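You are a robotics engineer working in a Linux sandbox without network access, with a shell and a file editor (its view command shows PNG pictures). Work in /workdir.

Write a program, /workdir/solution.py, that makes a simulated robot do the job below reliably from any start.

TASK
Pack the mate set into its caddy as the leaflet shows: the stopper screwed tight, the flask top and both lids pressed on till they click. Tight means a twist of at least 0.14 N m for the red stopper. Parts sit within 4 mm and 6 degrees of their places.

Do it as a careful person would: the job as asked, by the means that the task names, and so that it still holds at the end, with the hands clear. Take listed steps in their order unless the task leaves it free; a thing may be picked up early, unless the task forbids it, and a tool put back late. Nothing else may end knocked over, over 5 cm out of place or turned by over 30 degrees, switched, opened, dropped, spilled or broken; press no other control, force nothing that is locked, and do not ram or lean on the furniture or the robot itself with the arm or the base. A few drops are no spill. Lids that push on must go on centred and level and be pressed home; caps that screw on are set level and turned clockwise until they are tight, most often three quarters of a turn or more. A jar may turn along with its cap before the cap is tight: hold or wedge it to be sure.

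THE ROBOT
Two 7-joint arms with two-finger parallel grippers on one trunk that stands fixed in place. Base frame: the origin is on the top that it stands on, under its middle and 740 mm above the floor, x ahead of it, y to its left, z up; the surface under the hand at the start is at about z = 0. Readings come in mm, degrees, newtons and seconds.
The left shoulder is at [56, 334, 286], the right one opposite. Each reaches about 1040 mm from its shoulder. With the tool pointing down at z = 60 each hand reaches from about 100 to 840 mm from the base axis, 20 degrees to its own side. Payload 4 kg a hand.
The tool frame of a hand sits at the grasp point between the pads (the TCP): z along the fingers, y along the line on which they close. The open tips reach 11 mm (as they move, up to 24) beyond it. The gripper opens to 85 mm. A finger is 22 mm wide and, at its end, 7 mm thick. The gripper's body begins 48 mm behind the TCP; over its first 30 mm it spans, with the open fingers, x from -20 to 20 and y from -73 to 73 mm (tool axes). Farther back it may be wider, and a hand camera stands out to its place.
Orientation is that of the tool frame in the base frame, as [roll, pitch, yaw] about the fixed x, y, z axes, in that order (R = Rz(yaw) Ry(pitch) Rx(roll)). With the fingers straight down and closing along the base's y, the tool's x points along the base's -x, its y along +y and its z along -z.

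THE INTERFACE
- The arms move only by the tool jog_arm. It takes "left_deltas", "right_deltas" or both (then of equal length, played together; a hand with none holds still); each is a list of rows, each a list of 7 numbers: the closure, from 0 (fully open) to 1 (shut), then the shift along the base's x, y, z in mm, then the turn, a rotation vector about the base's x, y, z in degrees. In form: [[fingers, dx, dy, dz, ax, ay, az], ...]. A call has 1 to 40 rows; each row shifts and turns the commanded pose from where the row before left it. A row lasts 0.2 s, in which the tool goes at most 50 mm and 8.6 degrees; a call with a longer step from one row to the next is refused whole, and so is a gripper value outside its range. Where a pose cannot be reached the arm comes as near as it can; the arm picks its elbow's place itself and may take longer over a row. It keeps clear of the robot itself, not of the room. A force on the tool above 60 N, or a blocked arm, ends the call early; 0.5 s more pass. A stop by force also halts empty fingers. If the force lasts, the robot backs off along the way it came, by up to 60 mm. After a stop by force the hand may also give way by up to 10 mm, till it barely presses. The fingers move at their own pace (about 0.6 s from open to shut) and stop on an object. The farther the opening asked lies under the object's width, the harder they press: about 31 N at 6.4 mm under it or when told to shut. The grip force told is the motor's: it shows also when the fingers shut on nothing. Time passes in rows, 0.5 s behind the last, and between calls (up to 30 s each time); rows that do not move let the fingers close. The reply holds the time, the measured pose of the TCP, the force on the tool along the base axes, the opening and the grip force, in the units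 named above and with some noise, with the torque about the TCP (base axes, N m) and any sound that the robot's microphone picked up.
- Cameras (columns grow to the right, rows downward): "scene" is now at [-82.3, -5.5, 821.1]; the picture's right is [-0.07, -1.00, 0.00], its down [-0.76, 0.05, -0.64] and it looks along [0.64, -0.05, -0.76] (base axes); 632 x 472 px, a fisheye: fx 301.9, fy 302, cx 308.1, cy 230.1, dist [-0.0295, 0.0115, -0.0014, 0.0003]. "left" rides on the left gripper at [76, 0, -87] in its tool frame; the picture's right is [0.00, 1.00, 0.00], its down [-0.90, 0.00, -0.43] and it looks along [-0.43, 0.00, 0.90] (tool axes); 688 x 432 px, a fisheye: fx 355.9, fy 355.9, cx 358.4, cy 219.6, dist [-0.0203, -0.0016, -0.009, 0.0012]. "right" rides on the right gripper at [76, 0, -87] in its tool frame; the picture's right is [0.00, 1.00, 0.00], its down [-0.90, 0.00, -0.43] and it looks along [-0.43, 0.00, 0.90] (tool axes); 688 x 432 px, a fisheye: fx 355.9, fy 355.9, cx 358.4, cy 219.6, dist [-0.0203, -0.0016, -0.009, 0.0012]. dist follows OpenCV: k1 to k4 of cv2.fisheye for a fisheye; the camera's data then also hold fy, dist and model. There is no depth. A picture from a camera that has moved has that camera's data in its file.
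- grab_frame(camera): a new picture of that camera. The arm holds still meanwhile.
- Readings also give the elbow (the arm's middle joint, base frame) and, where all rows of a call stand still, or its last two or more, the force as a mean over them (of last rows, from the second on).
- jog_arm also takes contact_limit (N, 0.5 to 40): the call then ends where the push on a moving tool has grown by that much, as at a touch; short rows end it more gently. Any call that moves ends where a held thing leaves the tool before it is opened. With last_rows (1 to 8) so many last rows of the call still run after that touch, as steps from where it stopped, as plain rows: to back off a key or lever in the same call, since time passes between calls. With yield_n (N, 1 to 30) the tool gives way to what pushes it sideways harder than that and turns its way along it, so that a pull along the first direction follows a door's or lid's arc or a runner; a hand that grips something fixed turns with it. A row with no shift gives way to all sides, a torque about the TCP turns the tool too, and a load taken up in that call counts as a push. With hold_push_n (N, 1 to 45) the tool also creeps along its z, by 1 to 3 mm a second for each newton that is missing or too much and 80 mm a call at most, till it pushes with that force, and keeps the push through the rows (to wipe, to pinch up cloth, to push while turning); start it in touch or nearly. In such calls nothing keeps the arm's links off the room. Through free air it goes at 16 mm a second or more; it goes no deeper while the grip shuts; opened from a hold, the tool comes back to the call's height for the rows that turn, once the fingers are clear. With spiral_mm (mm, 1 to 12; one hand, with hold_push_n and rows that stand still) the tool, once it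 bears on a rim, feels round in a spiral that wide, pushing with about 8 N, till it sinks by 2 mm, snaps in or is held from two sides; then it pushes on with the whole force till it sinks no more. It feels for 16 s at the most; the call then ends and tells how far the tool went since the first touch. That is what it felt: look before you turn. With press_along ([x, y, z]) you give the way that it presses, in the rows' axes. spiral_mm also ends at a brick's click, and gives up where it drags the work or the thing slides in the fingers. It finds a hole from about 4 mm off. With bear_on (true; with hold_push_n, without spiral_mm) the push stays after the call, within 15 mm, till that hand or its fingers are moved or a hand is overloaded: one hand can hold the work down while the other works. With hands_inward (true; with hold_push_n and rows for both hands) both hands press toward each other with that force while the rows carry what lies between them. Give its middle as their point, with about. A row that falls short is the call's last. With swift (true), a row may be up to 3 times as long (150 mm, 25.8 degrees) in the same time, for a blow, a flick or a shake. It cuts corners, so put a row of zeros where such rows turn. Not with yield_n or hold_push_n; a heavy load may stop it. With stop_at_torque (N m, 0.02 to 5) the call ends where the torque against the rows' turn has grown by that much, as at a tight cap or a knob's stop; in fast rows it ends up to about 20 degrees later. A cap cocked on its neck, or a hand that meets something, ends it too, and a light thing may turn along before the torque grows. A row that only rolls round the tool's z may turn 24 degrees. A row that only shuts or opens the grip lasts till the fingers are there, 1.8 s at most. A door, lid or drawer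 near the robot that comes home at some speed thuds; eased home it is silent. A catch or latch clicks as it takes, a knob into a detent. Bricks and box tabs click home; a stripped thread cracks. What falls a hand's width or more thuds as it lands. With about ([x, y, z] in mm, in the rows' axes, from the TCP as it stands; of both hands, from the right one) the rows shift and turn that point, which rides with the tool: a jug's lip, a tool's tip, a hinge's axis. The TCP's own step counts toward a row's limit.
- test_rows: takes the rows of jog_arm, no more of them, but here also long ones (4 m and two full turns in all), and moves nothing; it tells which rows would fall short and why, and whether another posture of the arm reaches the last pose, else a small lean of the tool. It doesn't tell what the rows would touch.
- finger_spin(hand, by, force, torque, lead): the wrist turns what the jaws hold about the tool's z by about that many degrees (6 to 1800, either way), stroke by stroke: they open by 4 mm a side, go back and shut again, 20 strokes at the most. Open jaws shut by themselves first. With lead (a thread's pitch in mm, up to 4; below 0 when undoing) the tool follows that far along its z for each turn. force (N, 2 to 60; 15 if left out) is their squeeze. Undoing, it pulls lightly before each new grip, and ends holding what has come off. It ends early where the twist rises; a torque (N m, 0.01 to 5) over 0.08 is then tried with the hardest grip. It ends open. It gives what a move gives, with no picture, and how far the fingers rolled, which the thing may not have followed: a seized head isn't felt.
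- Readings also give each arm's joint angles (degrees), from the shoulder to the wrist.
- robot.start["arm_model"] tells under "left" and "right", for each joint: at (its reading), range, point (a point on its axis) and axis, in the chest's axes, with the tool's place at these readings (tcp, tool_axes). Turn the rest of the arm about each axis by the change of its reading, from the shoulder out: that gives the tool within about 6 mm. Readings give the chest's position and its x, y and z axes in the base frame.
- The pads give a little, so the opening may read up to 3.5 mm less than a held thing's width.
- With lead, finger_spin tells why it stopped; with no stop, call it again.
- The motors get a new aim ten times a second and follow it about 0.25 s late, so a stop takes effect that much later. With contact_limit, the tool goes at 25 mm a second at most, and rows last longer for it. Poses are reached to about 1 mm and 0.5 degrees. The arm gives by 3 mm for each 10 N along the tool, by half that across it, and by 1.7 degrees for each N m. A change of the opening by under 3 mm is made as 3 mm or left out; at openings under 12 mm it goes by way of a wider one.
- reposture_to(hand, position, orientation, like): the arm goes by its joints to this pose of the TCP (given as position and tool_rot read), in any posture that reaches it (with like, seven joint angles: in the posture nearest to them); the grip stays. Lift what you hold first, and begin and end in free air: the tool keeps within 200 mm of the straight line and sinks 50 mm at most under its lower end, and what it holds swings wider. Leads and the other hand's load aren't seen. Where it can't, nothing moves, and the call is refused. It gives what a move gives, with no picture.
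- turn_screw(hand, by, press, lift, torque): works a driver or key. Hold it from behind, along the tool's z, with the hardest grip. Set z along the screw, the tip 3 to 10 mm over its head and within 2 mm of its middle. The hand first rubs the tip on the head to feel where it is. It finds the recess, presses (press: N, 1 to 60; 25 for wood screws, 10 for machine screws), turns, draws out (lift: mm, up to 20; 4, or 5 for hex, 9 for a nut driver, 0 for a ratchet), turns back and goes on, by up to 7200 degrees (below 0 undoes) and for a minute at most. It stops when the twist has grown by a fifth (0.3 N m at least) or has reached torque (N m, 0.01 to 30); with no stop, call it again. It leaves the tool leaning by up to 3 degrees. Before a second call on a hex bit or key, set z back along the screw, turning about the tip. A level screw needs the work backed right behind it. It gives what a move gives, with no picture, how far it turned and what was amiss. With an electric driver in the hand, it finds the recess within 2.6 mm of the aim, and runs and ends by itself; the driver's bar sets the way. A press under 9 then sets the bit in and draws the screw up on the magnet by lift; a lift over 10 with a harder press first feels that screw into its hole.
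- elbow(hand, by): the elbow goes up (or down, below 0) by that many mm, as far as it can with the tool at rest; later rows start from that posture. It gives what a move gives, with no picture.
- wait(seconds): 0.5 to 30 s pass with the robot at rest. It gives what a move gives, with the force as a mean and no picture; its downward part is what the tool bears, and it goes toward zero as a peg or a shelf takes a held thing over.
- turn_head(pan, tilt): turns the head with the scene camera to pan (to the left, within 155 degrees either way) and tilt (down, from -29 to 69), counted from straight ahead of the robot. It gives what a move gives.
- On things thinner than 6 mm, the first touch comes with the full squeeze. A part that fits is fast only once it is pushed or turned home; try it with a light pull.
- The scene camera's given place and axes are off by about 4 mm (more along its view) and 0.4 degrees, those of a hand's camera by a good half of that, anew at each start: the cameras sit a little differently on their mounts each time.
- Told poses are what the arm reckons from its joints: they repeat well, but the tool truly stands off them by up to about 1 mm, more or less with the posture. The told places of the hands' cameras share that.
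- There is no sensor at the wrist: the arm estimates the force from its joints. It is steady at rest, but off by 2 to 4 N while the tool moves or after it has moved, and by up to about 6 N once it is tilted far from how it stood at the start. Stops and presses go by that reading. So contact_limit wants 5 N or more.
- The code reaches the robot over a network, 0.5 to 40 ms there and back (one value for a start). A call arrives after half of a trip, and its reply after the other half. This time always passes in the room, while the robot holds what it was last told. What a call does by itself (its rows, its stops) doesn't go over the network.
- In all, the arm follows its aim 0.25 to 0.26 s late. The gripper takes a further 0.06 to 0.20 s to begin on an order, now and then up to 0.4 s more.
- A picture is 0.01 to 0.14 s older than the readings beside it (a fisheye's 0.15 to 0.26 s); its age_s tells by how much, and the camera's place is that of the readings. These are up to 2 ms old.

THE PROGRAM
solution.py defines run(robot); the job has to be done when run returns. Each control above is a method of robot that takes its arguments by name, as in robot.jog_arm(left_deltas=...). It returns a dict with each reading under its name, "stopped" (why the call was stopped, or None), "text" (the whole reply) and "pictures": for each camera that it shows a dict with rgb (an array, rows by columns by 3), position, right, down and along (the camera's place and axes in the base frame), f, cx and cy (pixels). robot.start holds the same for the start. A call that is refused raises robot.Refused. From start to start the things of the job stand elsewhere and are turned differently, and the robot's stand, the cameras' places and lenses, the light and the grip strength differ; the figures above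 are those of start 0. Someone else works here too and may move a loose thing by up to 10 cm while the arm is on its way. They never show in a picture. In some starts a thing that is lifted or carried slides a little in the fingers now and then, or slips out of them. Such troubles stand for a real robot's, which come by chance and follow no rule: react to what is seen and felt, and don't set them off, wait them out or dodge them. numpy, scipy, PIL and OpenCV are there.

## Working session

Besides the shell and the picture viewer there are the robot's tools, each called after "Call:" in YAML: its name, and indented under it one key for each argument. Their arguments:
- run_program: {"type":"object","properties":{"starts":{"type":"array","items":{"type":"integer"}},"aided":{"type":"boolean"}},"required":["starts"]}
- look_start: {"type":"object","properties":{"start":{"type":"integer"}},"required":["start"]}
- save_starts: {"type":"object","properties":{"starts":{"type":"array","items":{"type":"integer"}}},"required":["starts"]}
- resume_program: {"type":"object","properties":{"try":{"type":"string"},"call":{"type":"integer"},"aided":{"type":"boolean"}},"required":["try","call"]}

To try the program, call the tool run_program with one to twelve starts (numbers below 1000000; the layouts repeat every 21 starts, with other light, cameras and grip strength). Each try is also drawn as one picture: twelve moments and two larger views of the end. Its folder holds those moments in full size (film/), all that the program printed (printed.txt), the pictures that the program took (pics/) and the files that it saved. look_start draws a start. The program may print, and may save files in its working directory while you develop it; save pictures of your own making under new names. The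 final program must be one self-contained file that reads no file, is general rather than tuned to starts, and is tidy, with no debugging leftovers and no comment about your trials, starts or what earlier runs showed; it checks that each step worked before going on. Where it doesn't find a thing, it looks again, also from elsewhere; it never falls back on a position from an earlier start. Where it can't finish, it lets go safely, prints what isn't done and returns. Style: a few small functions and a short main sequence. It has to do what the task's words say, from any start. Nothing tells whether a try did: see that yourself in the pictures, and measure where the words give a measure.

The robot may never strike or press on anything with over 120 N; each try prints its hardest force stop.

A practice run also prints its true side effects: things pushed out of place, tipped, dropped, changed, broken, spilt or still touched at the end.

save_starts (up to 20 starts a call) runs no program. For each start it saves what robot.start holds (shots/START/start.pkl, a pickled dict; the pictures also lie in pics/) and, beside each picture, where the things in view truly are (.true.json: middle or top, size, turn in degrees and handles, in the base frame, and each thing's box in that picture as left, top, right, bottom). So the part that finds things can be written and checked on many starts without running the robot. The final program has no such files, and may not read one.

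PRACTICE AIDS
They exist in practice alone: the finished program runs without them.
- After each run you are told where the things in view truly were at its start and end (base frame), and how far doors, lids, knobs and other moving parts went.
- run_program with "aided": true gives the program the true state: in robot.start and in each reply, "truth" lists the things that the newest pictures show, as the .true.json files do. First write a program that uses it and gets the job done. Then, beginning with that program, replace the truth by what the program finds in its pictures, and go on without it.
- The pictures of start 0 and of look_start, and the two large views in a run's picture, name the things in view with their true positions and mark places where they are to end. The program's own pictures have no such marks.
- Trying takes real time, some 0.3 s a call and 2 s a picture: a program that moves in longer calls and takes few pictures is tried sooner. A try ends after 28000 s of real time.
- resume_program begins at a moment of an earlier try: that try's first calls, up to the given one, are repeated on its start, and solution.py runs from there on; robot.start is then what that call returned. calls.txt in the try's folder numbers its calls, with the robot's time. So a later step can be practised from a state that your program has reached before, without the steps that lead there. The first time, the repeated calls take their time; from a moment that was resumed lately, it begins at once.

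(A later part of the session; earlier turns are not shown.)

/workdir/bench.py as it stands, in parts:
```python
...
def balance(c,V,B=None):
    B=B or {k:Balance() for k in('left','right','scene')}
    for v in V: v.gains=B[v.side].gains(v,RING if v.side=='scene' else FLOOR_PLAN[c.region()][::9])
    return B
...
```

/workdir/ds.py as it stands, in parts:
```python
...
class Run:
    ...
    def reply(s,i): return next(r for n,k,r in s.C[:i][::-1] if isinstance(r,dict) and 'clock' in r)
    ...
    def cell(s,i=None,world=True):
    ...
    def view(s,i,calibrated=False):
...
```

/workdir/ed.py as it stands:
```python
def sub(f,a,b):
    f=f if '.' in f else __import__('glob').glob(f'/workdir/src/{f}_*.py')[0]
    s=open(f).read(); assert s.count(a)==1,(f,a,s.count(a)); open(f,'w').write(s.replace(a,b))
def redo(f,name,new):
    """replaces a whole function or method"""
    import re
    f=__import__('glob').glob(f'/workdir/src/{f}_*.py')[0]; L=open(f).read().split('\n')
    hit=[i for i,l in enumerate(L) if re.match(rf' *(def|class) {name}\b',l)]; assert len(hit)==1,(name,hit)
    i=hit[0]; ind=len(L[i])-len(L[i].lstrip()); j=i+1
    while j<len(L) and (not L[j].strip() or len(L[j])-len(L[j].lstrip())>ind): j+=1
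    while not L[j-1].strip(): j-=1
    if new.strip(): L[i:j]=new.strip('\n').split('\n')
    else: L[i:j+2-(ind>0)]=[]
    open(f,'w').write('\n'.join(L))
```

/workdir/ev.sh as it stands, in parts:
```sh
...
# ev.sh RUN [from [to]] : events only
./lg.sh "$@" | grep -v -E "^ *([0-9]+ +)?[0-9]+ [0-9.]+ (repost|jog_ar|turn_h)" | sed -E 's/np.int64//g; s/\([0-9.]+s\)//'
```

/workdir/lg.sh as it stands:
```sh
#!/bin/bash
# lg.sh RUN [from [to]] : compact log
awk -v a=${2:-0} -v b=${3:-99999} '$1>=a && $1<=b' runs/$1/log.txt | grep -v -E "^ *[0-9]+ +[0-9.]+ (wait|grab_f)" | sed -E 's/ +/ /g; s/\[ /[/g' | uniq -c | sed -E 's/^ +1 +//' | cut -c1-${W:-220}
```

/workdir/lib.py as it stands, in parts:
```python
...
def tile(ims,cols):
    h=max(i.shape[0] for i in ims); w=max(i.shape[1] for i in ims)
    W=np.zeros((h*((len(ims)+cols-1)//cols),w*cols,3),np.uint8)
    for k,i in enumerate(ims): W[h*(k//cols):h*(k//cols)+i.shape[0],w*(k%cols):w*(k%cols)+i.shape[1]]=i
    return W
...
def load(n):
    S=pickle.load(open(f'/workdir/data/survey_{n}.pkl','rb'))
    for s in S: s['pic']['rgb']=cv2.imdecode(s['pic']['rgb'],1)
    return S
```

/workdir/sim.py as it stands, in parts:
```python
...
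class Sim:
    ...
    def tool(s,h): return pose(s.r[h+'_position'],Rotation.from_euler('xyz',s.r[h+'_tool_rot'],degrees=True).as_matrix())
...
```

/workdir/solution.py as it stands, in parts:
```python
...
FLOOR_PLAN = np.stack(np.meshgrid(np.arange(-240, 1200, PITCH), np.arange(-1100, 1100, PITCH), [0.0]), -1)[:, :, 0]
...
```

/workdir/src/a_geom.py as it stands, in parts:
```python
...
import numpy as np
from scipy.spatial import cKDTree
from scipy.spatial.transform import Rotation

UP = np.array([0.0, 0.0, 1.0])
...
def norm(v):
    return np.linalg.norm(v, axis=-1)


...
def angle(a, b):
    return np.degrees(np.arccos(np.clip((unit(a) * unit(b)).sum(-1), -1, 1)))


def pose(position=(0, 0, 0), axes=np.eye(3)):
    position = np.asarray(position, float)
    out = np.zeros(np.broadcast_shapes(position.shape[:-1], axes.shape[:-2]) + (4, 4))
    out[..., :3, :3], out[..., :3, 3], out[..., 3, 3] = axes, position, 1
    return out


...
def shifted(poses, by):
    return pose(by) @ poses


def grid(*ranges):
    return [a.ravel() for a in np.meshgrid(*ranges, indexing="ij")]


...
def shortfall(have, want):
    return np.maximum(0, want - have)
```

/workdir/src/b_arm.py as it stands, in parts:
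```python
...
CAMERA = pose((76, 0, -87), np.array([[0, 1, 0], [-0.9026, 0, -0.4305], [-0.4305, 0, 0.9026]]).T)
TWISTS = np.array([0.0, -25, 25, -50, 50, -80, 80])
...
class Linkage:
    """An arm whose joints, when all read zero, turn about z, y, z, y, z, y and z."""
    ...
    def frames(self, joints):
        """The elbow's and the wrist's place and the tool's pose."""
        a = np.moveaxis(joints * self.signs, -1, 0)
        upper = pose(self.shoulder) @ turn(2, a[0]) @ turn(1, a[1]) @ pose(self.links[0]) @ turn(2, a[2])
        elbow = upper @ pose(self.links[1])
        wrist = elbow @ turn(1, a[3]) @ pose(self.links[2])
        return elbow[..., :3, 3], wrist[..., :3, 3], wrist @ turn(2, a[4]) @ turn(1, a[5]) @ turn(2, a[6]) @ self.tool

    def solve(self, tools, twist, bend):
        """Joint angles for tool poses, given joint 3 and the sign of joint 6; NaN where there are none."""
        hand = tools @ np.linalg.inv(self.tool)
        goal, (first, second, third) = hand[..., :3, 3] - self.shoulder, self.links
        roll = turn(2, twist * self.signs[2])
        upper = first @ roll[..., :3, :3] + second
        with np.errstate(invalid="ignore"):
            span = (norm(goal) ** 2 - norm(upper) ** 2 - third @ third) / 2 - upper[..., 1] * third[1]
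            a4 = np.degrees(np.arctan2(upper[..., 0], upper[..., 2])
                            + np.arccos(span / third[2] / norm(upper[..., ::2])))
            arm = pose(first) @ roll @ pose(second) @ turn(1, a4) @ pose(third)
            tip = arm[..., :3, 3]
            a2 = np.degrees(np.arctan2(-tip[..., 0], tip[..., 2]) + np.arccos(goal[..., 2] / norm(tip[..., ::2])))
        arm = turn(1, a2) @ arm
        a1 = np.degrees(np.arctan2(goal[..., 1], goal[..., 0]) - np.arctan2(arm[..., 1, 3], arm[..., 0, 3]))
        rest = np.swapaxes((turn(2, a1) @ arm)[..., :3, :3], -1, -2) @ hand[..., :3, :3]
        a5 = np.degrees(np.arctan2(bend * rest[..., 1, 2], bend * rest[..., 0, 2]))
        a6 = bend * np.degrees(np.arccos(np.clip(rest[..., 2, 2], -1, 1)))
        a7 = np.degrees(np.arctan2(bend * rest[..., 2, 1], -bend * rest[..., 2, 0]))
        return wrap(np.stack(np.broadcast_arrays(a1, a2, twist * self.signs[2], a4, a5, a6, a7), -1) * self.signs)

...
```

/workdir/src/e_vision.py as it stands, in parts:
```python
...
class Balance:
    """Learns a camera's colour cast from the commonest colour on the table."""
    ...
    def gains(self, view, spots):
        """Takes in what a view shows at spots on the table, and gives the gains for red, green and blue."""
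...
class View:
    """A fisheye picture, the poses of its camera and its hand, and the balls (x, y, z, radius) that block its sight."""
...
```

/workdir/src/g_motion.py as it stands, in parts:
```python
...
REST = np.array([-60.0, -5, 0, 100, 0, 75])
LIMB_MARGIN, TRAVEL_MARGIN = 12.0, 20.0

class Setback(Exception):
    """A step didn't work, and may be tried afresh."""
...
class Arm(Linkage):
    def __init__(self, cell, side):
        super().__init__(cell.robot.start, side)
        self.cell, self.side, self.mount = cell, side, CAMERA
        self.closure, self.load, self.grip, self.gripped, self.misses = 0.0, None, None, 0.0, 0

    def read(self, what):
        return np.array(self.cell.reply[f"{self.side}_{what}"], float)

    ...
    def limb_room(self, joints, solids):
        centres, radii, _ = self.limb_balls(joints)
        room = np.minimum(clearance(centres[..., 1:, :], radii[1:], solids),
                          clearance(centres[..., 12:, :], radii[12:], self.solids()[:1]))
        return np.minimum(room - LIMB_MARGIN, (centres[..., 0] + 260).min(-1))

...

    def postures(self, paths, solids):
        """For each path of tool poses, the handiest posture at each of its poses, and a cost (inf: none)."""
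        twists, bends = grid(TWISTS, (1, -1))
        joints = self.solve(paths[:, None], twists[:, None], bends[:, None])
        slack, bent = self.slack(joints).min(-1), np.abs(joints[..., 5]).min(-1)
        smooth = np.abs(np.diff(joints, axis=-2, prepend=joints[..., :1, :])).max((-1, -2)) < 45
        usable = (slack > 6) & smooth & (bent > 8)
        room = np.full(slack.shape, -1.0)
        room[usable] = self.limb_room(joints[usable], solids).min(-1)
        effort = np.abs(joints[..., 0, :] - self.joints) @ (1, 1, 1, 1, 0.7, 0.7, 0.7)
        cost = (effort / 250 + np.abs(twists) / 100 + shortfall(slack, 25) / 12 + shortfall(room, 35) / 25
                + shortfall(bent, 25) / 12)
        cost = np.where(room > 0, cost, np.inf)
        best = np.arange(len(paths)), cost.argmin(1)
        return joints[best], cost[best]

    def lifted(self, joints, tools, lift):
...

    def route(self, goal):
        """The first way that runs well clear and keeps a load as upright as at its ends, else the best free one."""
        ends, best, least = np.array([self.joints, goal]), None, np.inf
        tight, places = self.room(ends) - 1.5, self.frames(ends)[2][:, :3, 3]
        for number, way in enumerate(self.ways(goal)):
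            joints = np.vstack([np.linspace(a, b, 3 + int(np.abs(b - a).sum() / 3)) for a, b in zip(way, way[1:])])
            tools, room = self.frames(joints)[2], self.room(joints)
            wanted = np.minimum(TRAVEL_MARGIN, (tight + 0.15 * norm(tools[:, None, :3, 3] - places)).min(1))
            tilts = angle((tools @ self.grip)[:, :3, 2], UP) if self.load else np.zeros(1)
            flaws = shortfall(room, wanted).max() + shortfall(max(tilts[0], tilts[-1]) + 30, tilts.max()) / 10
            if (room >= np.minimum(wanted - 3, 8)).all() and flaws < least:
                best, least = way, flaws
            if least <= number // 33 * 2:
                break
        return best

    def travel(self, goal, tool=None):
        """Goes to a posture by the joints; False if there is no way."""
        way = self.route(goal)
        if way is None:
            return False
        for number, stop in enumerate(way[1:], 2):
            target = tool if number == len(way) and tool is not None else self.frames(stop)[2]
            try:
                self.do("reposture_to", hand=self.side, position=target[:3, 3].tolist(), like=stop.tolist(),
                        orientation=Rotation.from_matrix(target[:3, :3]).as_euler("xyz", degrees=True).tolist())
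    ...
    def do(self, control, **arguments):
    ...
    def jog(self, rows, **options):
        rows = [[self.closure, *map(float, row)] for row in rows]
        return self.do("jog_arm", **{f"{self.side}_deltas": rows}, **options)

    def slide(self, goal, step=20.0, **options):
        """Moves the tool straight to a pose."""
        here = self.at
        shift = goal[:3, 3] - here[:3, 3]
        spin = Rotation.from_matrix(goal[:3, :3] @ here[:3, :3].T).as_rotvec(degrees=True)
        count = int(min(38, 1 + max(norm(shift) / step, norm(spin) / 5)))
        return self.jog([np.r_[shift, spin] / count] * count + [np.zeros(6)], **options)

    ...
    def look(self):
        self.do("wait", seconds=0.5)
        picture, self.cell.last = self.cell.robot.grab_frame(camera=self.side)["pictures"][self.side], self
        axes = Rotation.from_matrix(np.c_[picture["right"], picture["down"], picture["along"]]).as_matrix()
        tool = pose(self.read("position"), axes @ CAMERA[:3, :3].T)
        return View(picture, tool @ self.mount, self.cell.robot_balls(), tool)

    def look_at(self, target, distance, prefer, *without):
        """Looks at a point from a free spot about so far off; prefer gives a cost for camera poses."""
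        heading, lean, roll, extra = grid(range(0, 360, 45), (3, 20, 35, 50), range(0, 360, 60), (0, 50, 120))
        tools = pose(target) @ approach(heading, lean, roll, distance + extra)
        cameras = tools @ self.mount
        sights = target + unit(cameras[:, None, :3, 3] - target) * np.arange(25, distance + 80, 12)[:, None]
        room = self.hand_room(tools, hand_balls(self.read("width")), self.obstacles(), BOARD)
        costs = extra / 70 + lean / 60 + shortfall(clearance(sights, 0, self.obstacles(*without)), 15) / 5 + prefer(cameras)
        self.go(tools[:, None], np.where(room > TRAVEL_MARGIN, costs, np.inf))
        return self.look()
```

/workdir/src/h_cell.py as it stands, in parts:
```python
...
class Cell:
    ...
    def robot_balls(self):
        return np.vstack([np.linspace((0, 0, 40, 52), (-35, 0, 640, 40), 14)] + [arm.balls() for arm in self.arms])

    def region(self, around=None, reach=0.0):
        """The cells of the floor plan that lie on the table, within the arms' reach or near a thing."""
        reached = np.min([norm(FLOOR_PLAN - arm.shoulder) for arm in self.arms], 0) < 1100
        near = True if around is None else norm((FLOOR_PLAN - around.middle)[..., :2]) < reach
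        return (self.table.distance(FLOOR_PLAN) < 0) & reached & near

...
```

View /workdir/start0/pics/000_scene.png

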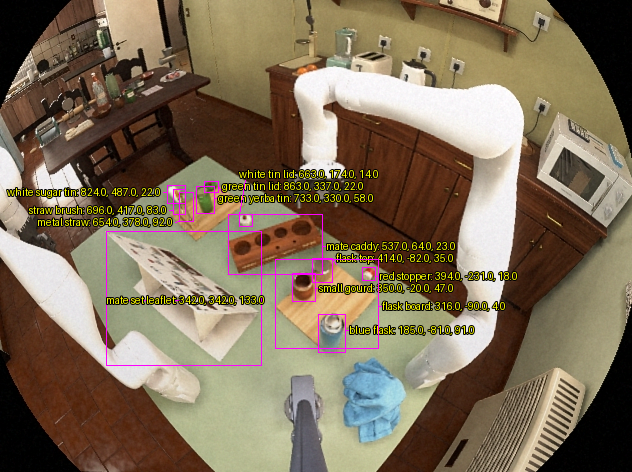

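```bash
cd /workdir; for s in 0 1 2 3 4 9 13 15; do echo "== $s"; grep -E "SETBACK|REFUSED|plan_move|plan_screw" runs/020_start$s/log.txt | sed -E 's/ +/ /g; s/np.int64//g; s/\([0-9.]+s\)//' | cut -c1-130 | awk '{k=$0; sub(/^ ?[0-9]+ [0-9.]+ /,"",k); if(k!=p) print; p=k}' | head -34; done
```

```text
== 0
 102 178.4 plan_move flask left ((0), (0)) h126 cost 1.9 
 141 242.9 plan_move stopper right ((37), (180)) h34 cost 2.1 
 153 266.5 plan_move stopper right ((88), (180)) h27 cost 5.5 
 171 301.6 SETBACK the caddy isn't where it was
 244 438.7 plan_move stopper left ((75), (180)) h31 cost 4.9 
 257 466.4 plan_move stopper left ((88), (180)) h27 cost 5.5 
 275 497.6 SETBACK the caddy isn't where it was
== 1
 91 162.0 plan_move flask NONE 
 102 185.6 SETBACK the flask isn't where it was
 110 194.9 plan_move flask right ((0), (0)) h140 cost 2.4 
 125 220.2 plan_move flask right ((50), (180)) h95 cost 2.6 
 156 270.9 plan_move stopper right ((0), (0)) h40 cost 2.3 
 165 287.4 plan_move stopper right ((25), (180)) h40 cost 2.8 
 192 322.7 plan_screwing turner left ((55), (180)) h67 
 217 441.4 plan_move flask top right ((0), (0)) h48 cost 0.7 
 229 463.9 plan_move flask top right ((0), (0)) h40 cost 0.5 
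 265 511.7 plan_move white tin right ((12), (180)) h69 cost 0.9 
 279 534.8 plan_move white tin right ((0), (0)) h69 cost 1.0 
 305 571.3 plan_move green tin right ((12), (180)) h72 cost 0.8 
 341 627.3 plan_move green lid left ((12), (0)) h42 cost 2.4 
 387 701.6 plan_move white lid left ((12), (0)) h42 cost 2.4 
 397 719.4 plan_move white lid left ((12), (180)) h42 cost 2.4 
 435 770.4 plan_move gourd right ((0), (0)) h83 cost 2.5 
 470 825.7 plan_move straw right ((0), (0)) h134 cost 0.8 
 507 877.7 plan_move brush right ((0), (0)) h134 cost 0.5 
== 2
 88 160.2 plan_move flask left ((50), (180)) h81 cost 2.3 
 101 190.3 SETBACK the flask isn't where it was
 109 200.3 plan_move flask left ((50), (180)) h78 cost 2.3 
 148 252.0 plan_move stopper left ((0), (0)) h40 cost 2.3 
 156 266.9 plan_move stopper left ((0), (0)) h38 cost 2.2 
 183 299.5 plan_screwing turner left ((55), (180)) h77 
 218 446.2 plan_move flask top left ((50), (180)) h45 cost 2.1 
 274 545.6 plan_move white tin left ((50), (180)) h73 cost 2.9 
 288 589.3 reposture_to pick>reach_for>go>travel REFUSED it found no way there; nothing moved
 288 589.3 SETBACK the left arm finds no way
 288 589.3 plan_move white tin right ((62), (180)) h69 cost 3.8 
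 306 643.1 SETBACK the right arm finds no way
 306 643.1 plan_move white tin left ((37), (180)) h65 cost 2.0 
 328 695.3 plan_move white tin left ((37), (180)) h75 cost 2.6 
 329 703.0 SETBACK the left arm finds no way
 329 703.0 plan_move white tin left ((37), (0)) h75 cost 3.8 
 340 730.6 plan_move white tin left ((37), (0)) h65 cost 3.2 
 341 741.1 SETBACK the left arm finds no way
== 3
 82 148.1 plan_move flask right ((0), (0)) h126 cost 1.9 
 117 199.7 plan_move stopper right ((0), (0)) h38 cost 2.2 
 151 244.5 plan_screwing turner right ((65), (180)) h78 
 183 390.9 plan_move flask top right ((62), (180)) h47 cost 3.8 
 200 422.6 SETBACK the flask top isn't where it was
 208 435.9 plan_move flask top right ((75), (0)) h42 cost 3.5 
 218 455.6 SETBACK the flask top isn't where it was
 228 472.6 plan_move flask top right ((0), (0)) h48 cost 0.7 
 235 486.1 plan_move flask top right ((12), (0)) h47 cost 1.0 
 272 536.9 plan_move white tin left ((50), (180)) h73 cost 2.9 
 313 616.4 plan_move green tin right ((25), (180)) h70 cost 1.2 
 353 680.3 plan_move green lid right ((25), (180)) h43 cost 3.7 
 364 696.7 plan_move green lid left ((0), (0)) h40 cost 1.3 SPARE [378. 58. 0.] 
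 377 725.8 plan_move green lid left ((37), (180)) h40 cost 4.0 
 391 748.0 reposture_to insert>carry>go>travel REFUSED it found no way there; nothing moved
 392 748.0 SETBACK the left arm finds no way
 394 749.2 reposture_to insert>carry>go>travel REFUSED it found no way there; nothing moved
 395 749.2 SETBACK the left arm finds no way
 397 750.2 reposture_to insert>carry>go>travel REFUSED it found no way there; nothing moved
 398 750.2 SETBACK the left arm finds no way
 401 752.5 reposture_to set_down>carry>go>travel REFUSED it found no way there; nothing moved
 411 757.1 SETBACK the left arm finds no way
 413 758.0 reposture_to park>travel REFUSED it found no way there; nothing moved
== 4
 90 157.5 plan_move flask right ((0), (0)) h126 cost 1.9 
 125 211.8 plan_move stopper right ((0), (0)) h38 cost 2.2 
 159 255.9 plan_screwing turner left ((65), (180)) h65 
 188 377.0 plan_move flask top right ((0), (0)) h48 cost 0.7 
 198 392.1 plan_move flask top right ((0), (0)) h40 cost 0.5 
 233 438.0 plan_move white tin left ((12), (180)) h73 cost 1.2 
 249 465.2 plan_move white tin left ((12), (180)) h69 cost 0.9 
 278 513.7 plan_move green tin left ((25), (180)) h70 cost 1.2 
 285 529.0 SETBACK the green tin isn't where it was
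 293 538.9 plan_move green tin left ((25), (180)) h70 cost 1.2 
 324 594.0 plan_move green lid left ((0), (0)) h42 cost 2.1 
 332 608.0 plan_move green lid left ((0), (0)) h40 cost 1.3 
 343 624.5 SETBACK the green lid slipped out of the fingers
 351 634.2 plan_move green lid right ((0), (0)) h44 cost 2.9 
 364 662.6 plan_move green lid right ((12), (180)) h44 cost 3.3 
 377 686.0 SETBACK the green lid slipped out of the fingers
 390 712.1 plan_move green lid right ((0), (0)) h40 cost 1.4 
 397 724.7 SETBACK the green lid isn't where it was
 405 735.6 plan_move green lid NONE 
 421 767.7 SETBACK the green lid isn't where it was
== 9
 89 150.9 plan_move flask left ((50), (180)) h81 cost 2.3 
 105 180.8 SETBACK the flask isn't where it was
 113 188.6 plan_move flask NONE 
 124 219.2 SETBACK the flask isn't where it was
 132 227.7 plan_move flask NONE 
 142 253.8 SETBACK the flask isn't where it was
 150 266.7 plan_move flask left ((50), (180)) h78 cost 2.3 
 159 278.2 SETBACK the flask isn't where it was
== 13
 91 165.9 plan_move flask left ((0), (0)) h126 cost 1.9 
 132 231.6 plan_move stopper left ((0), (0)) h38 cost 2.2 
 165 274.8 plan_screwing turner left ((65), (180)) h75 
 197 406.9 plan_move flask top left ((0), (0)) h48 cost 0.7 
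 214 442.3 plan_move flask top left ((0), (0)) h40 cost 0.5 
 248 488.8 plan_move white tin left ((12), (180)) h69 cost 0.9 
 280 537.3 plan_move green tin left ((12), (180)) h83 cost 1.0 
 320 605.1 plan_move green lid left ((12), (0)) h42 cost 2.4 
 328 621.7 plan_move green lid left ((25), (180)) h43 cost 3.7 
 361 678.5 plan_move white lid left ((0), (0)) h42 cost 2.0 
 399 734.1 plan_move gourd left ((0), (0)) h83 cost 2.5 
 433 786.4 plan_move straw left ((0), (0)) h134 cost 0.8 
 468 835.7 plan_move brush left ((0), (0)) h134 cost 0.5 
== 15
 85 156.1 plan_move flask left ((88), (180)) h72 cost 4.1 SPARE [409. 142.4 29. ] 
 98 190.2 plan_move flask left ((88), (180)) h72 cost 4.1 SPARE [598.8 117.8 29. ] 
 117 227.2 plan_move flask right ((50), (180)) h95 cost 2.6 
 159 302.3 plan_move stopper right ((88), (180)) h27 cost 5.4 
 186 345.6 SETBACK the caddy isn't where it was
 266 472.6 plan_move stopper right ((75), (180)) h31 cost 4.9 
 292 517.4 SETBACK the caddy isn't where it was
```

```bash
cd /workdir; cp -r src old/src_021a; cat lib.py | head -40; python3 - <<'E'
import pickle
s=pickle.load(open('shots/0/start.pkl','rb')); print(s['arm_model']['left']['range'])
E
python3 - <<'E'
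exec(open('/workdir/ed.py').read())
# ---- arm: one wrist bend only
sub('b','''    def solve(self, tools, twist, bend):
        """Joint angles for tool poses, given joint 3 and the sign of joint 6; NaN where there are none."""''','''    def solve(self, tools, twist):
        """Joint angles for tool poses, given joint 3 and with joint 6 above zero; NaN where there are none."""''')
sub('b','''        a5 = np.degrees(np.arctan2(bend * rest[..., 1, 2], bend * rest[..., 0, 2]))
        a6 = bend * np.degrees(np.arccos(np.clip(rest[..., 2, 2], -1, 1)))
        a7 = np.degrees(np.arctan2(bend * rest[..., 2, 1], -bend * rest[..., 2, 0]))''','''        a5 = np.degrees(np.arctan2(rest[..., 1, 2], rest[..., 0, 2]))
        a6 = np.degrees(np.arccos(np.clip(rest[..., 2, 2], -1, 1)))
        a7 = np.degrees(np.arctan2(rest[..., 2, 1], -rest[..., 2, 0]))''')
E
python3 - <<'E'
exec(open('/workdir/lib.py').read())
for side in ('left','right'):
    L=Linkage(pickle.load(open('shots/0/start.pkl','rb')),side); print(L.signs,L.shoulder,L.links,L.tool)
E
```

```text
# loads the solution's sources for offline tests
import glob,pickle,sys,time,json
for _f in sorted(glob.glob('/workdir/src/*.py')): exec(compile(open(_f).read(),_f,'exec'))
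np.set_printoptions(precision=1,suppress=True,linewidth=200)
NAMES={'flask':'blue flask','stopper':'red stopper','flask top':'flask top','green tin':'green yerba tin','white tin':'white sugar tin','green lid':'green tin lid','white lid':'white tin lid','gourd':'small gourd','straw':'metal straw','brush':'straw brush','caddy':'mate caddy','leaflet':'mate set leaflet'}
def tile(ims,cols):
    h=max(i.shape[0] for i in ims); w=max(i.shape[1] for i in ims)
    W=np.zeros((h*((len(ims)+cols-1)//cols),w*cols,3),np.uint8)
    for k,i in enumerate(ims): W[h*(k//cols):h*(k//cols)+i.shape[0],w*(k%cols):w*(k%cols)+i.shape[1]]=i
    return W
def save(f,im): cv2.imwrite('/workdir/v/'+f+'.png',np.ascontiguousarray(im[...,::-1]))
def load(n):
    S=pickle.load(open(f'/workdir/data/survey_{n}.pkl','rb'))
    for s in S: s['pic']['rgb']=cv2.imdecode(s['pic']['rgb'],1)
    return S
[[-175.0, 175.0], [-126.0, 126.0], [-175.0, 175.0], [2.0, 145.0], [-175.0, 175.0], [-117.0, 117.0], [-175.0, 175.0]]
[-1.  1.  1.  1.  1.  1.  1.] [ 60.2 330.  285.7] [[ -0.   11.7 210.5]
 [  0.   -6.4 210.3]
 [ -0.   -6.5 314.3]] [[ -1.   -0.   -0.   -0. ]
 [  0.   -1.    0.   -0.2]
 [ -0.    0.    1.  309.5]
 [  0.    0.    0.    1. ]]
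[ 1.  1. -1.  1. -1.  1. -1.] [  60.2 -330.   285.7] [[  0.  -11.8 210.4]
 [  0.    6.4 210.4]
 [ -0.    6.6 314.3]] [[ -1.   -0.   -0.   -0.1]
 [  0.   -1.   -0.    0.1]
 [ -0.   -0.    1.  309.5]
 [  0.    0.    0.    1. ]]
```

```bash
cd /workdir; python3 - <<'E'
exec(open('/workdir/ed.py').read())
sub('a','from scipy.spatial import cKDTree\n','from scipy.sparse.csgraph import dijkstra\nfrom scipy.spatial import cKDTree\n')
redo('g','postures','''
    def postures(self, paths, solids):
        """For each path of tool poses, the handiest posture at each of its poses, and a cost (inf: none)."""
        joints = self.solve(paths[:, None], TWISTS[:, None])
        slack, bent = self.slack(joints).min(-1), joints[..., 5].min(-1)
        smooth = np.abs(np.diff(joints, axis=-2, prepend=joints[..., :1, :])).max((-1, -2)) < 45
        usable = (slack > 6) & smooth & (bent > LEAST_BEND)
        room = np.full(slack.shape, -1.0)
        room[usable] = self.limb_room(joints[usable], solids).min(-1)
        effort = np.abs(joints[..., 0, :] - self.joints) @ (1, 1, 1, 1, 0.7, 0.7, 0.7)
        cost = (effort / 250 + np.abs(TWISTS) / 100 + shortfall(slack, 25) / 12 + shortfall(room, 35) / 15
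                + shortfall(bent, 30) / 10)
        cost = np.where(room > 0, cost, np.inf)
        best = np.arange(len(paths)), cost.argmin(1)
        return joints[best], cost[best]
''')
redo('g','lifted','')
redo('g','ways','''
    def waypoints(self, goal):
        """Postures by which a way may lead: its two ends, some over the line between them, and some strewn about."""
        dice, plain = np.random.default_rng(0), np.linspace(self.joints, goal, 7)
        tools = self.frames(plain)[2]
        chord = pose(np.linspace(tools[0, :3, 3], tools[-1, :3, 3], 7), tools[:, :3, :3])
        lifts = np.multiply.outer([0, 25, 50, 80, 120, 170, 230, 300], UP)
        lifted = self.solve(shifted(np.r_[tools, chord][:, None], lifts), np.tile(plain[:, 2], 2)[:, None]).reshape(-1, 7)
        lifted = np.r_[plain[[0, -1]], lifted[self.slack(lifted) > 3]]
        strewn = lifted[dice.integers(len(lifted), size=200)]
        strewn = np.where(dice.random(strewn.shape) < 0.2, dice.permutation(strewn), strewn)
        strewn[:, 1:4] += dice.random((200, 1)) * ((-15, 0, 80) - strewn[:, 1:4])
        strewn += dice.normal(0, 1, strewn.shape) * np.linspace(2, 25, 200)[:, None]
        return np.r_[lifted, np.clip(strewn, self.low + 4, self.high - 4)]

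    def flaws(self, joints, ends):
        """A cost for each posture on a way between two ends: for passing close to things, and for tilting the load."""
        joints = np.r_[ends, joints]
        tools, room = self.frames(joints)[2], self.room(joints)
        wanted = np.minimum(TRAVEL_MARGIN, (room[:2] - 1.5 + 0.15 * norm(tools[:, None, :3, 3] - tools[:2, :3, 3])).min(1))
        tilts = angle((tools @ self.grip)[:, :3, 2], UP) if self.load else 0 * room
        oddness = np.c_[-joints[:, 1], -joints[:, 5], tools[:, 2, 3] / 10]
        usual = (oddness <= np.maximum((35, -LEAST_BEND, 60), oddness[:2].max(0) + 3)).all(1)
        cost = shortfall(room, wanted) + shortfall(tilts[:2].max() + 30, tilts) / 10
        return np.where(usual & (room >= np.minimum(wanted - 3, 8)), cost, np.inf)[2:]
''')
redo('g','route','''
    def route(self, goal):
        """The postures of a short way from here that runs well clear; None if none is found."""
        stops = self.waypoints(goal)
        flaws = self.flaws(stops, stops[:2])
        stops, flaws, checked = stops[np.isfinite(flaws)], flaws[np.isfinite(flaws)], set()
        spans = np.abs(stops[:, None] - stops).max(-1)
        efforts = 1.5 + spans / 18 + (spans / 60) ** 2 + norm(stops[:, None] - stops) / 100
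        costs = efforts + np.maximum.outer(flaws, flaws)
        for _ in range(150):
            totals, onward = dijkstra(np.where(np.isfinite(costs), costs, 0), indices=1, return_predecessors=True)
            if not np.isfinite(totals[0]):
                break
            way = [0]
            while way[-1] != 1:
                way.append(onward[way[-1]])
            fresh = set(zip(way, way[1:])) - checked
            if not fresh:
                return stops[way]
            checked |= fresh
            for a, b in fresh:
                between = np.linspace(stops[a], stops[b], 3 + int(np.abs(stops[a] - stops[b]).sum() / 3))
                costs[a, b] = costs[b, a] = efforts[a, b] + self.flaws(between, stops[:2]).max()
        return None
''')
redo('g','travel','''
    def hop(self, joints, tool):
        """Goes to a nearby posture by the joints or, where the robot won't, by rows along the same curve."""
        try:
            self.do("reposture_to", hand=self.side, position=tool[:3, 3].tolist(), like=joints.tolist(),
                    orientation=Rotation.from_matrix(tool[:3, :3]).as_euler("xyz", degrees=True).tolist())
        except self.cell.robot.Refused:
            curve = np.r_[[self.at], self.frames(np.linspace(self.joints, joints, 36)[1:-1])[2], [tool]]
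            self.jog([step_between(a, b) for a, b in zip(curve, curve[1:])] + [np.zeros(6)])
        if self.cell.reply["stopped"] or norm((self.at - tool)[:3, 3]) > 15 or np.abs(self.joints - joints).max() > 45:
            raise Setback(f"the {self.side} arm didn't get where it was sent")

    def travel(self, goal, tool=None):
        """Goes to a posture; False if there is no way."""
        way = self.route(goal)
        if way is None:
            return False
        stops = np.vstack([np.linspace(a, b, 2 + int(np.abs(b - a).max() / (50 if self.load else 70)))[1:]
                           for a, b in zip(way, way[1:])])
        for stop in stops[:-1]:
            self.hop(stop, self.frames(stop)[2])
        self.hop(goal, self.frames(goal)[2] if tool is None else tool)
        return True
''')
redo('g','slide','''
    def slide(self, goal, step=20.0, **options):
        """Moves the tool straight to a pose."""
        whole = step_between(self.at, goal)
        count = int(min(38, 1 + max(norm(whole[:3]) / step, norm(whole[3:]) / 5)))
        return self.jog([whole / count] * count + [np.zeros(6)], **options)
''')
sub('a','def grid(','''def step_between(a, b):
    """The shift and the rotation vector that lead from one pose to another."""
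    return np.r_[b[:3, 3] - a[:3, 3], Rotation.from_matrix(b[:3, :3] @ a[:3, :3].T).as_rotvec(degrees=True)]


def grid(''')
sub('g','LIMB_MARGIN, TRAVEL_MARGIN = 12.0, 20.0','LIMB_MARGIN, TRAVEL_MARGIN, LEAST_BEND = 12.0, 20.0, 14.0')
sub('g','self.cell, self.side, self.mount = cell, side, CAMERA','self.cell, self.side, self.mount, self.balance = cell, side, CAMERA, Balance()')
sub('g','''        return View(picture, tool @ self.mount, self.cell.robot_balls(), tool)''','''        view = View(picture, tool @ self.mount, self.cell.robot_balls(), tool)
        view.gains = self.balance.gains(view, FLOOR_PLAN[self.cell.region()][::9])
        return view''')
sub('g','extra / 70 + lean / 60','extra / 70 + lean / 40')
E
grep -n "def lifted" -A3 src/g_motion.py; sed -n 60,80p src/g_motion.py
```

```text
    def obstacles(self, *without):
        return self.cell.solids(*without) + POLE + self.other.solids()

    def room(self, joints):
        """The free air round the arm in each posture, and round its load even if that slides."""
        balls, solids, tools = hand_balls(self.read("width")), self.obstacles(), self.frames(joints)[2]
        room = np.minimum(self.limb_room(joints, solids) + LIMB_MARGIN / 2, self.hand_room(tools, balls, solids, BOARD))
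        for slid in (0, 30) if self.load else ():
            room = np.minimum(room, self.hand_room(shifted(tools, -UP * slid), self.load.balls(self.grip), solids, BOARD))
        return room

    def postures(self, paths, solids):
        """For each path of tool poses, the handiest posture at each of its poses, and a cost (inf: none)."""
        joints = self.solve(paths[:, None], TWISTS[:, None])
        slack, bent = self.slack(joints).min(-1), joints[..., 5].min(-1)
        smooth = np.abs(np.diff(joints, axis=-2, prepend=joints[..., :1, :])).max((-1, -2)) < 45
        usable = (slack > 6) & smooth & (bent > LEAST_BEND)
        room = np.full(slack.shape, -1.0)
        room[usable] = self.limb_room(joints[usable], solids).min(-1)
        effort = np.abs(joints[..., 0, :] - self.joints) @ (1, 1, 1, 1, 0.7, 0.7, 0.7)
```

```bash
cd /workdir; for s in 1 2 3 4 13; do echo "== $s"; ./lg.sh 020_start$s | grep -B3 -A2 -E "finger screw|finger pack" | cut -c1-330 | sed -E 's/TEXT.{0,200}\.\.\./TEXT/' | head -8; done; grep -h TEXT runs/020_start1/log.txt | head -3
```

```text
== 1
206 348.1 fit stopper v1 share 0.90 [471.7 -100.9 187.2] T1 err[-0.3 0.1 -1.8] t0 (0.0s)
207 351.3 jog_ar pack>screw>slide l p[472.6 -101.4 212.2] F[0.9 0.3 0. ] w60.5
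208 352.9 jog_ar pack>screw>fingers l p[472.5 -101.1 212.3] F[0.3 0.2 1.4] w35.5
209 426.1 finger pack>screw l p[472.2 -100.8 204.2] F[1. 0.7 -0.9] w52.8 STOP the twist at the wrist rose to the torque asked for
209 426.1 TEXT clock: 426.1
210 427.6 jog_ar pack>screw>let_go>fingers l p[472.2 -100.8 204.2] F[1.1 0.6 -1. ] w64.8
== 2
207 339.3 fit stopper v1 share 0.91 [442.6 314.1 186.9] T1 err[-0.4 0.1 -2.1] t0 (0.0s)
208 342.6 jog_ar pack>screw>slide l p[443.1 313.7 211.8] F[0.2 0.2 0.2] w60.1
209 344.1 jog_ar pack>screw>fingers l p[442.9 313.8 211.8] F[0.1 0.5 0. ] w35.6
210 409.9 finger pack>screw l p[442.4 313.1 202. ] F[-0.5 0.1 -2.4] w51.9
210 409.9 TEXT clock: 409.9
211 434.3 finger pack>screw l p[442. 312.5 201.1] F[1.5 1.9 -1.4] w53.2 STOP the twist at the wrist rose to the torque asked for
211 434.3 TEXT clock: 434.3
212 435.7 jog_ar pack>screw>let_go>fingers l p[442. 312.5 201.1] F[1.6 1.8 -1.4] w64.8
== 3
172 284.9 fit stopper v1 share 0.90 [625.2 -105.9 185.5] T2 err[-0.8 0.1 -3.5] t0 (0.0s)
173 288.0 jog_ar pack>screw>slide r p[625.3 -106.1 210.4] F[-1. 0.9 0.6] w60.1
174 289.5 jog_ar pack>screw>fingers r p[625.4 -106. 210.8] F[-1.4 0.5 2.9] w35.6
175 353.2 finger pack>screw r p[624.8 -105.2 201.9] F[-1.2 2. 1.5] w52.1
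175 353.2 TEXT clock: 353.2
176 377.6 finger pack>screw r p[625.2 -105.6 201.9] F[-1.8 2.4 0.6] w52.1 STOP the twist at the wrist rose to the torque asked for
176 377.6 TEXT clock: 377.6
177 379.0 jog_ar pack>screw>let_go>fingers r p[625.2 -105.6 201.8] F[-2.1 2.3 0.6] w64.0
== 4
177 284.9 fit stopper v1 share 0.87 [338.8 -63.5 186. ] T1 err[-1.2 -0.5 -3. ] t0 (0.0s)
178 288.1 jog_ar pack>screw>slide l p[338.9 -63.9 210.5] F[0. -0.2 -0.3] w60.3
179 289.7 jog_ar pack>screw>fingers l p[338.8 -63.9 210.8] F[-0.6 0.1 -0.1] w35.1
180 362.7 finger pack>screw l p[340.2 -62.9 201. ] F[-0.7 0.3 -1.2] w52.2 STOP the twist at the wrist rose to the torque asked for
180 362.7 TEXT clock: 362.7
181 364.3 jog_ar pack>screw>let_go>fingers l p[340.2 -62.9 201. ] F[-0.7 0.2 -1.2] w64.0
== 13
187 315.5 fit stopper v1 share 0.94 [492.4 155.8 187. ] T1 err[-0.6 -0.2 -2. ] t0 (0.0s)
188 318.7 jog_ar pack>screw>slide l p[492.3 155.4 212.2] F[1.4 -0.3 0.6] w60.1
189 320.3 jog_ar pack>screw>fingers l p[492.3 155.5 212.5] F[1.1 -0.6 0.3] w35.6
190 394.7 finger pack>screw l p[492.8 155.3 204.4] F[0.2 -0.6 0. ] w51.6 STOP the twist at the wrist rose to the torque asked for
190 394.7 TEXT clock: 394.7
191 396.3 jog_ar pack>screw>let_go>fingers l p[492.8 155.3 204.4] F[0.1 -0.6 -0.1] w63.6
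 209  426.1 TEXT clock: 426.1
```

```bash
cd /workdir; for s in 1 4 13; do ./lg.sh 020_start$s | grep -E " press" | grep -v -E "repost" | cut -c1-150 | sed -E 's/jog_ar //' | head -24; echo; done
```

```text
(no output)
```

```bash
cd /workdir; for s in 1 4 13; do ./lg.sh 020_start$s | grep -E "press" | grep -v -E "repost" | cut -c1-170 | sed -E 's/jog_ar //; s/pack>//' | head -22; echo; done; python3 - <<'E'
import pickle
for s in (1,2,3,4,13):
    st,C=pickle.load(open(f'/workdir/runs/020_start{s}/calls.pkl','rb'))
    for n,k,r in C:
        if n=='finger_spin': print(s,{a:b for a,b in r.items() if not a.startswith(('left','right','chest','head','truth','pict','text'))})
    T=[r['truth'] for n,k,r in C if isinstance(r,dict) and r.get('truth')]
    print([t['centre'][2] for tt in T for t in tt if t['name']=='red stopper'][-1:])
E
```

```text
257 500.8 press>fingers r p[471.6 -99. 269.1] F[-1.6 0.1 -0.6] w0.0
259 503.1 press>slide r p[472.6 -99.4 239.2] F[-1.1 -0.5 0.4] w0.0
260 504.8 press>feel r p[473. -99.2 230.7] F[-1.5 -0.9 0.8] w0.0 STOP stopped in row 5 (right hand): the force on the tool changed by as much as was asked; th
261 506.2 press r p[472.8 -99.2 230.6] F[-1.5 -1.2 6.3] w0.0
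262 507.5 press r p[473.3 -98.9 230.5] F[-2.7 -2.2 13.6] w0.0
263 508.9 press r p[474.3 -99.3 229.9] F[-2.6 -1.6 18.9] w0.0
264 510.2 press r p[474.1 -98.9 229.5] F[-4.4 -2.3 25.1] w0.0 HEARD snap
265 511.7 press>slide r p[472.5 -100. 290.1] F[-2. 0.7 -1.5] w0.0
378 688.0 press>fingers l p[509.8 -137.1 217.4] F[1.3 0.2 -1.4] w0.0
380 691.7 press>slide l p[525. -152.4 163.4] F[0. -0.8 -1.3] w0.0
381 693.4 press>feel l p[525.3 -153.2 154.9] F[0.4 0.5 1.3] w0.0 STOP stopped in row 5 (left hand): the force on the tool changed by as much as was asked; the
382 694.8 press l p[525.7 -153.7 154.8] F[2. -1.5 3.7] w0.0
383 696.1 press l p[526. -154.3 155.1] F[1.3 -0.7 8.4] w0.0
384 697.4 press l p[526.3 -154.3 155. ] F[-0.1 0.5 14.1] w0.0
385 698.8 press l p[526.3 -154.6 154.9] F[-1.6 1.1 18.3] w0.0
386 700.1 press l p[526.3 -154.4 154. ] F[-1.8 3.3 22.6] w0.0 HEARD snap
387 701.6 press>slide l p[524.5 -153. 210.5] F[1.9 -0.8 0.8] w0.0
424 755.1 press>fingers l p[564.3 -175.8 195.9] F[2. -1.4 -2.4] w0.0
426 757.8 press>slide l p[567.5 -196.6 149. ] F[-0.1 -0.5 -0.5] w0.0
427 759.5 press>feel l p[567.3 -196.1 140.5] F[0.4 -1.8 0.1] w0.0 STOP stopped in row 5 (left hand): the force on the tool changed by as much as was asked; th
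428 760.8 press l p[567.7 -196.6 140.5] F[1. -0.3 4.1] w0.0
429 762.2 press l p[567.6 -196.4 140.4] F[0.3 0.8 8.8] w0.0

226 428.6 press>fingers r p[339.2 -62. 268.8] F[1.5 1. 0.9] w0.0
228 430.9 press>slide r p[339.5 -62.8 238. ] F[-1.3 2. 1.1] w0.0
229 432.5 press>feel r p[339.7 -62.3 230.3] F[-0.6 1. 2.2] w0.0 STOP stopped in row 5 (right hand): the force on the tool changed by as much as was asked; the
230 433.8 press r p[339.7 -62.4 230.1] F[-0.5 0.7 9.2] w0.0
231 435.1 press r p[340. -62.2 230. ] F[-2.9 -0.1 17.5] w0.0
232 436.5 press r p[340.2 -61.9 228.9] F[-2.4 -0.9 23.5] w0.0 HEARD snap
233 438.0 press>slide r p[339.5 -62.9 292.9] F[-0.7 1.6 -1.7] w0.0

241 478.9 press>fingers l p[493.1 156.8 269.2] F[2. -0.6 -1.8] w0.0
243 481.4 press>slide l p[493.1 156.1 239.9] F[1.5 0.4 0.5] w0.0
244 483.2 press>feel l p[494. 155.2 230. ] F[1. 0. 0.] w0.0 STOP stopped in row 5 (left hand): the force on the tool changed by as much as was asked; the comm
245 484.5 press l p[493.8 155.5 229.8] F[1.2 -0.3 6. ] w0.0
246 485.9 press l p[494.1 155.5 229.7] F[0.3 -0.7 12.4] w0.0
247 487.2 press l p[494.2 155.3 228.8] F[-1.9 0.5 17.8] w0.0 HEARD snap
248 488.8 press>slide l p[493.4 156.1 293.3] F[0.8 0.3 -1.3] w0.0
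354 667.6 press>fingers l p[523.3 70.1 212.5] F[0.4 0.4 -2.2] w0.0
356 671.3 press>slide l p[546. 108. 162.2] F[1.5 1.5 1.2] w0.0
357 672.9 press>feel l p[546.9 107.7 155.1] F[0.6 0.8 3.4] w0.0 STOP stopped in row 5 (left hand): the force on the tool changed by as much as was asked; the 
358 674.2 press l p[546.9 107.5 154.9] F[0.5 1.1 8.7] w0.0
359 675.6 press l p[547.4 107.6 154.8] F[-0.4 1.1 14.6] w0.0
360 676.9 press l p[547.7 107.8 153.8] F[-3.8 2.3 19.2] w0.0 HEARD snap
361 678.5 press>slide l p[545.8 107.7 218.4] F[1.5 -1.3 -1.4] w0.0
392 724.2 press>fingers l p[598.5 67.6 204.9] F[1.1 -1.5 -1.5] w0.0
394 726.9 press>slide l p[595.6 63.7 148.1] F[-0.3 0.3 -1.2] w0.0
395 728.5 press>feel l p[596. 63.6 140.2] F[-1.2 0.3 1.1] w0.0 STOP stopped in row 5 (left hand): the force on the tool changed by as much as was asked; the c
396 729.9 press l p[596.3 63.4 140.1] F[-2. 1.1 6. ] w0.0
397 731.2 press l p[596.5 63.2 140. ] F[-2.7 0.8 11.5] w0.0
398 732.6 press l p[596.8 63.3 139.1] F[-4.2 2. 16.8] w0.0 HEARD snap
399 734.1 press>slide l p[595.8 63.7 203.1] F[1.3 -1.3 -1.5] w0.0

1 {'stopped': 'the twist at the wrist rose to the torque asked for', 'clock': 426.1, 'fingers rolled': 890.0, 'strokes': 7}
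[179.0]
2 {'stopped': None, 'clock': 409.9, 'fingers rolled': 830.0, 'strokes': 6}
2 {'stopped': 'the twist at the wrist rose to the torque asked for', 'clock': 434.3, 'fingers rolled': 71.0, 'strokes': 3}
[179.0]
3 {'stopped': None, 'clock': 353.2, 'fingers rolled': 840.0, 'strokes': 6}
3 {'stopped': 'the twist at the wrist rose to the torque asked for', 'clock': 377.6, 'fingers rolled': 61.0, 'strokes': 3}
[179.0]
4 {'stopped': 'the twist at the wrist rose to the torque asked for', 'clock': 362.7, 'fingers rolled': 895.0, 'strokes': 7}
[179.0]
13 {'stopped': 'the twist at the wrist rose to the torque asked for', 'clock': 394.7, 'fingers rolled': 886.0, 'strokes': 7}
[179.0]
```

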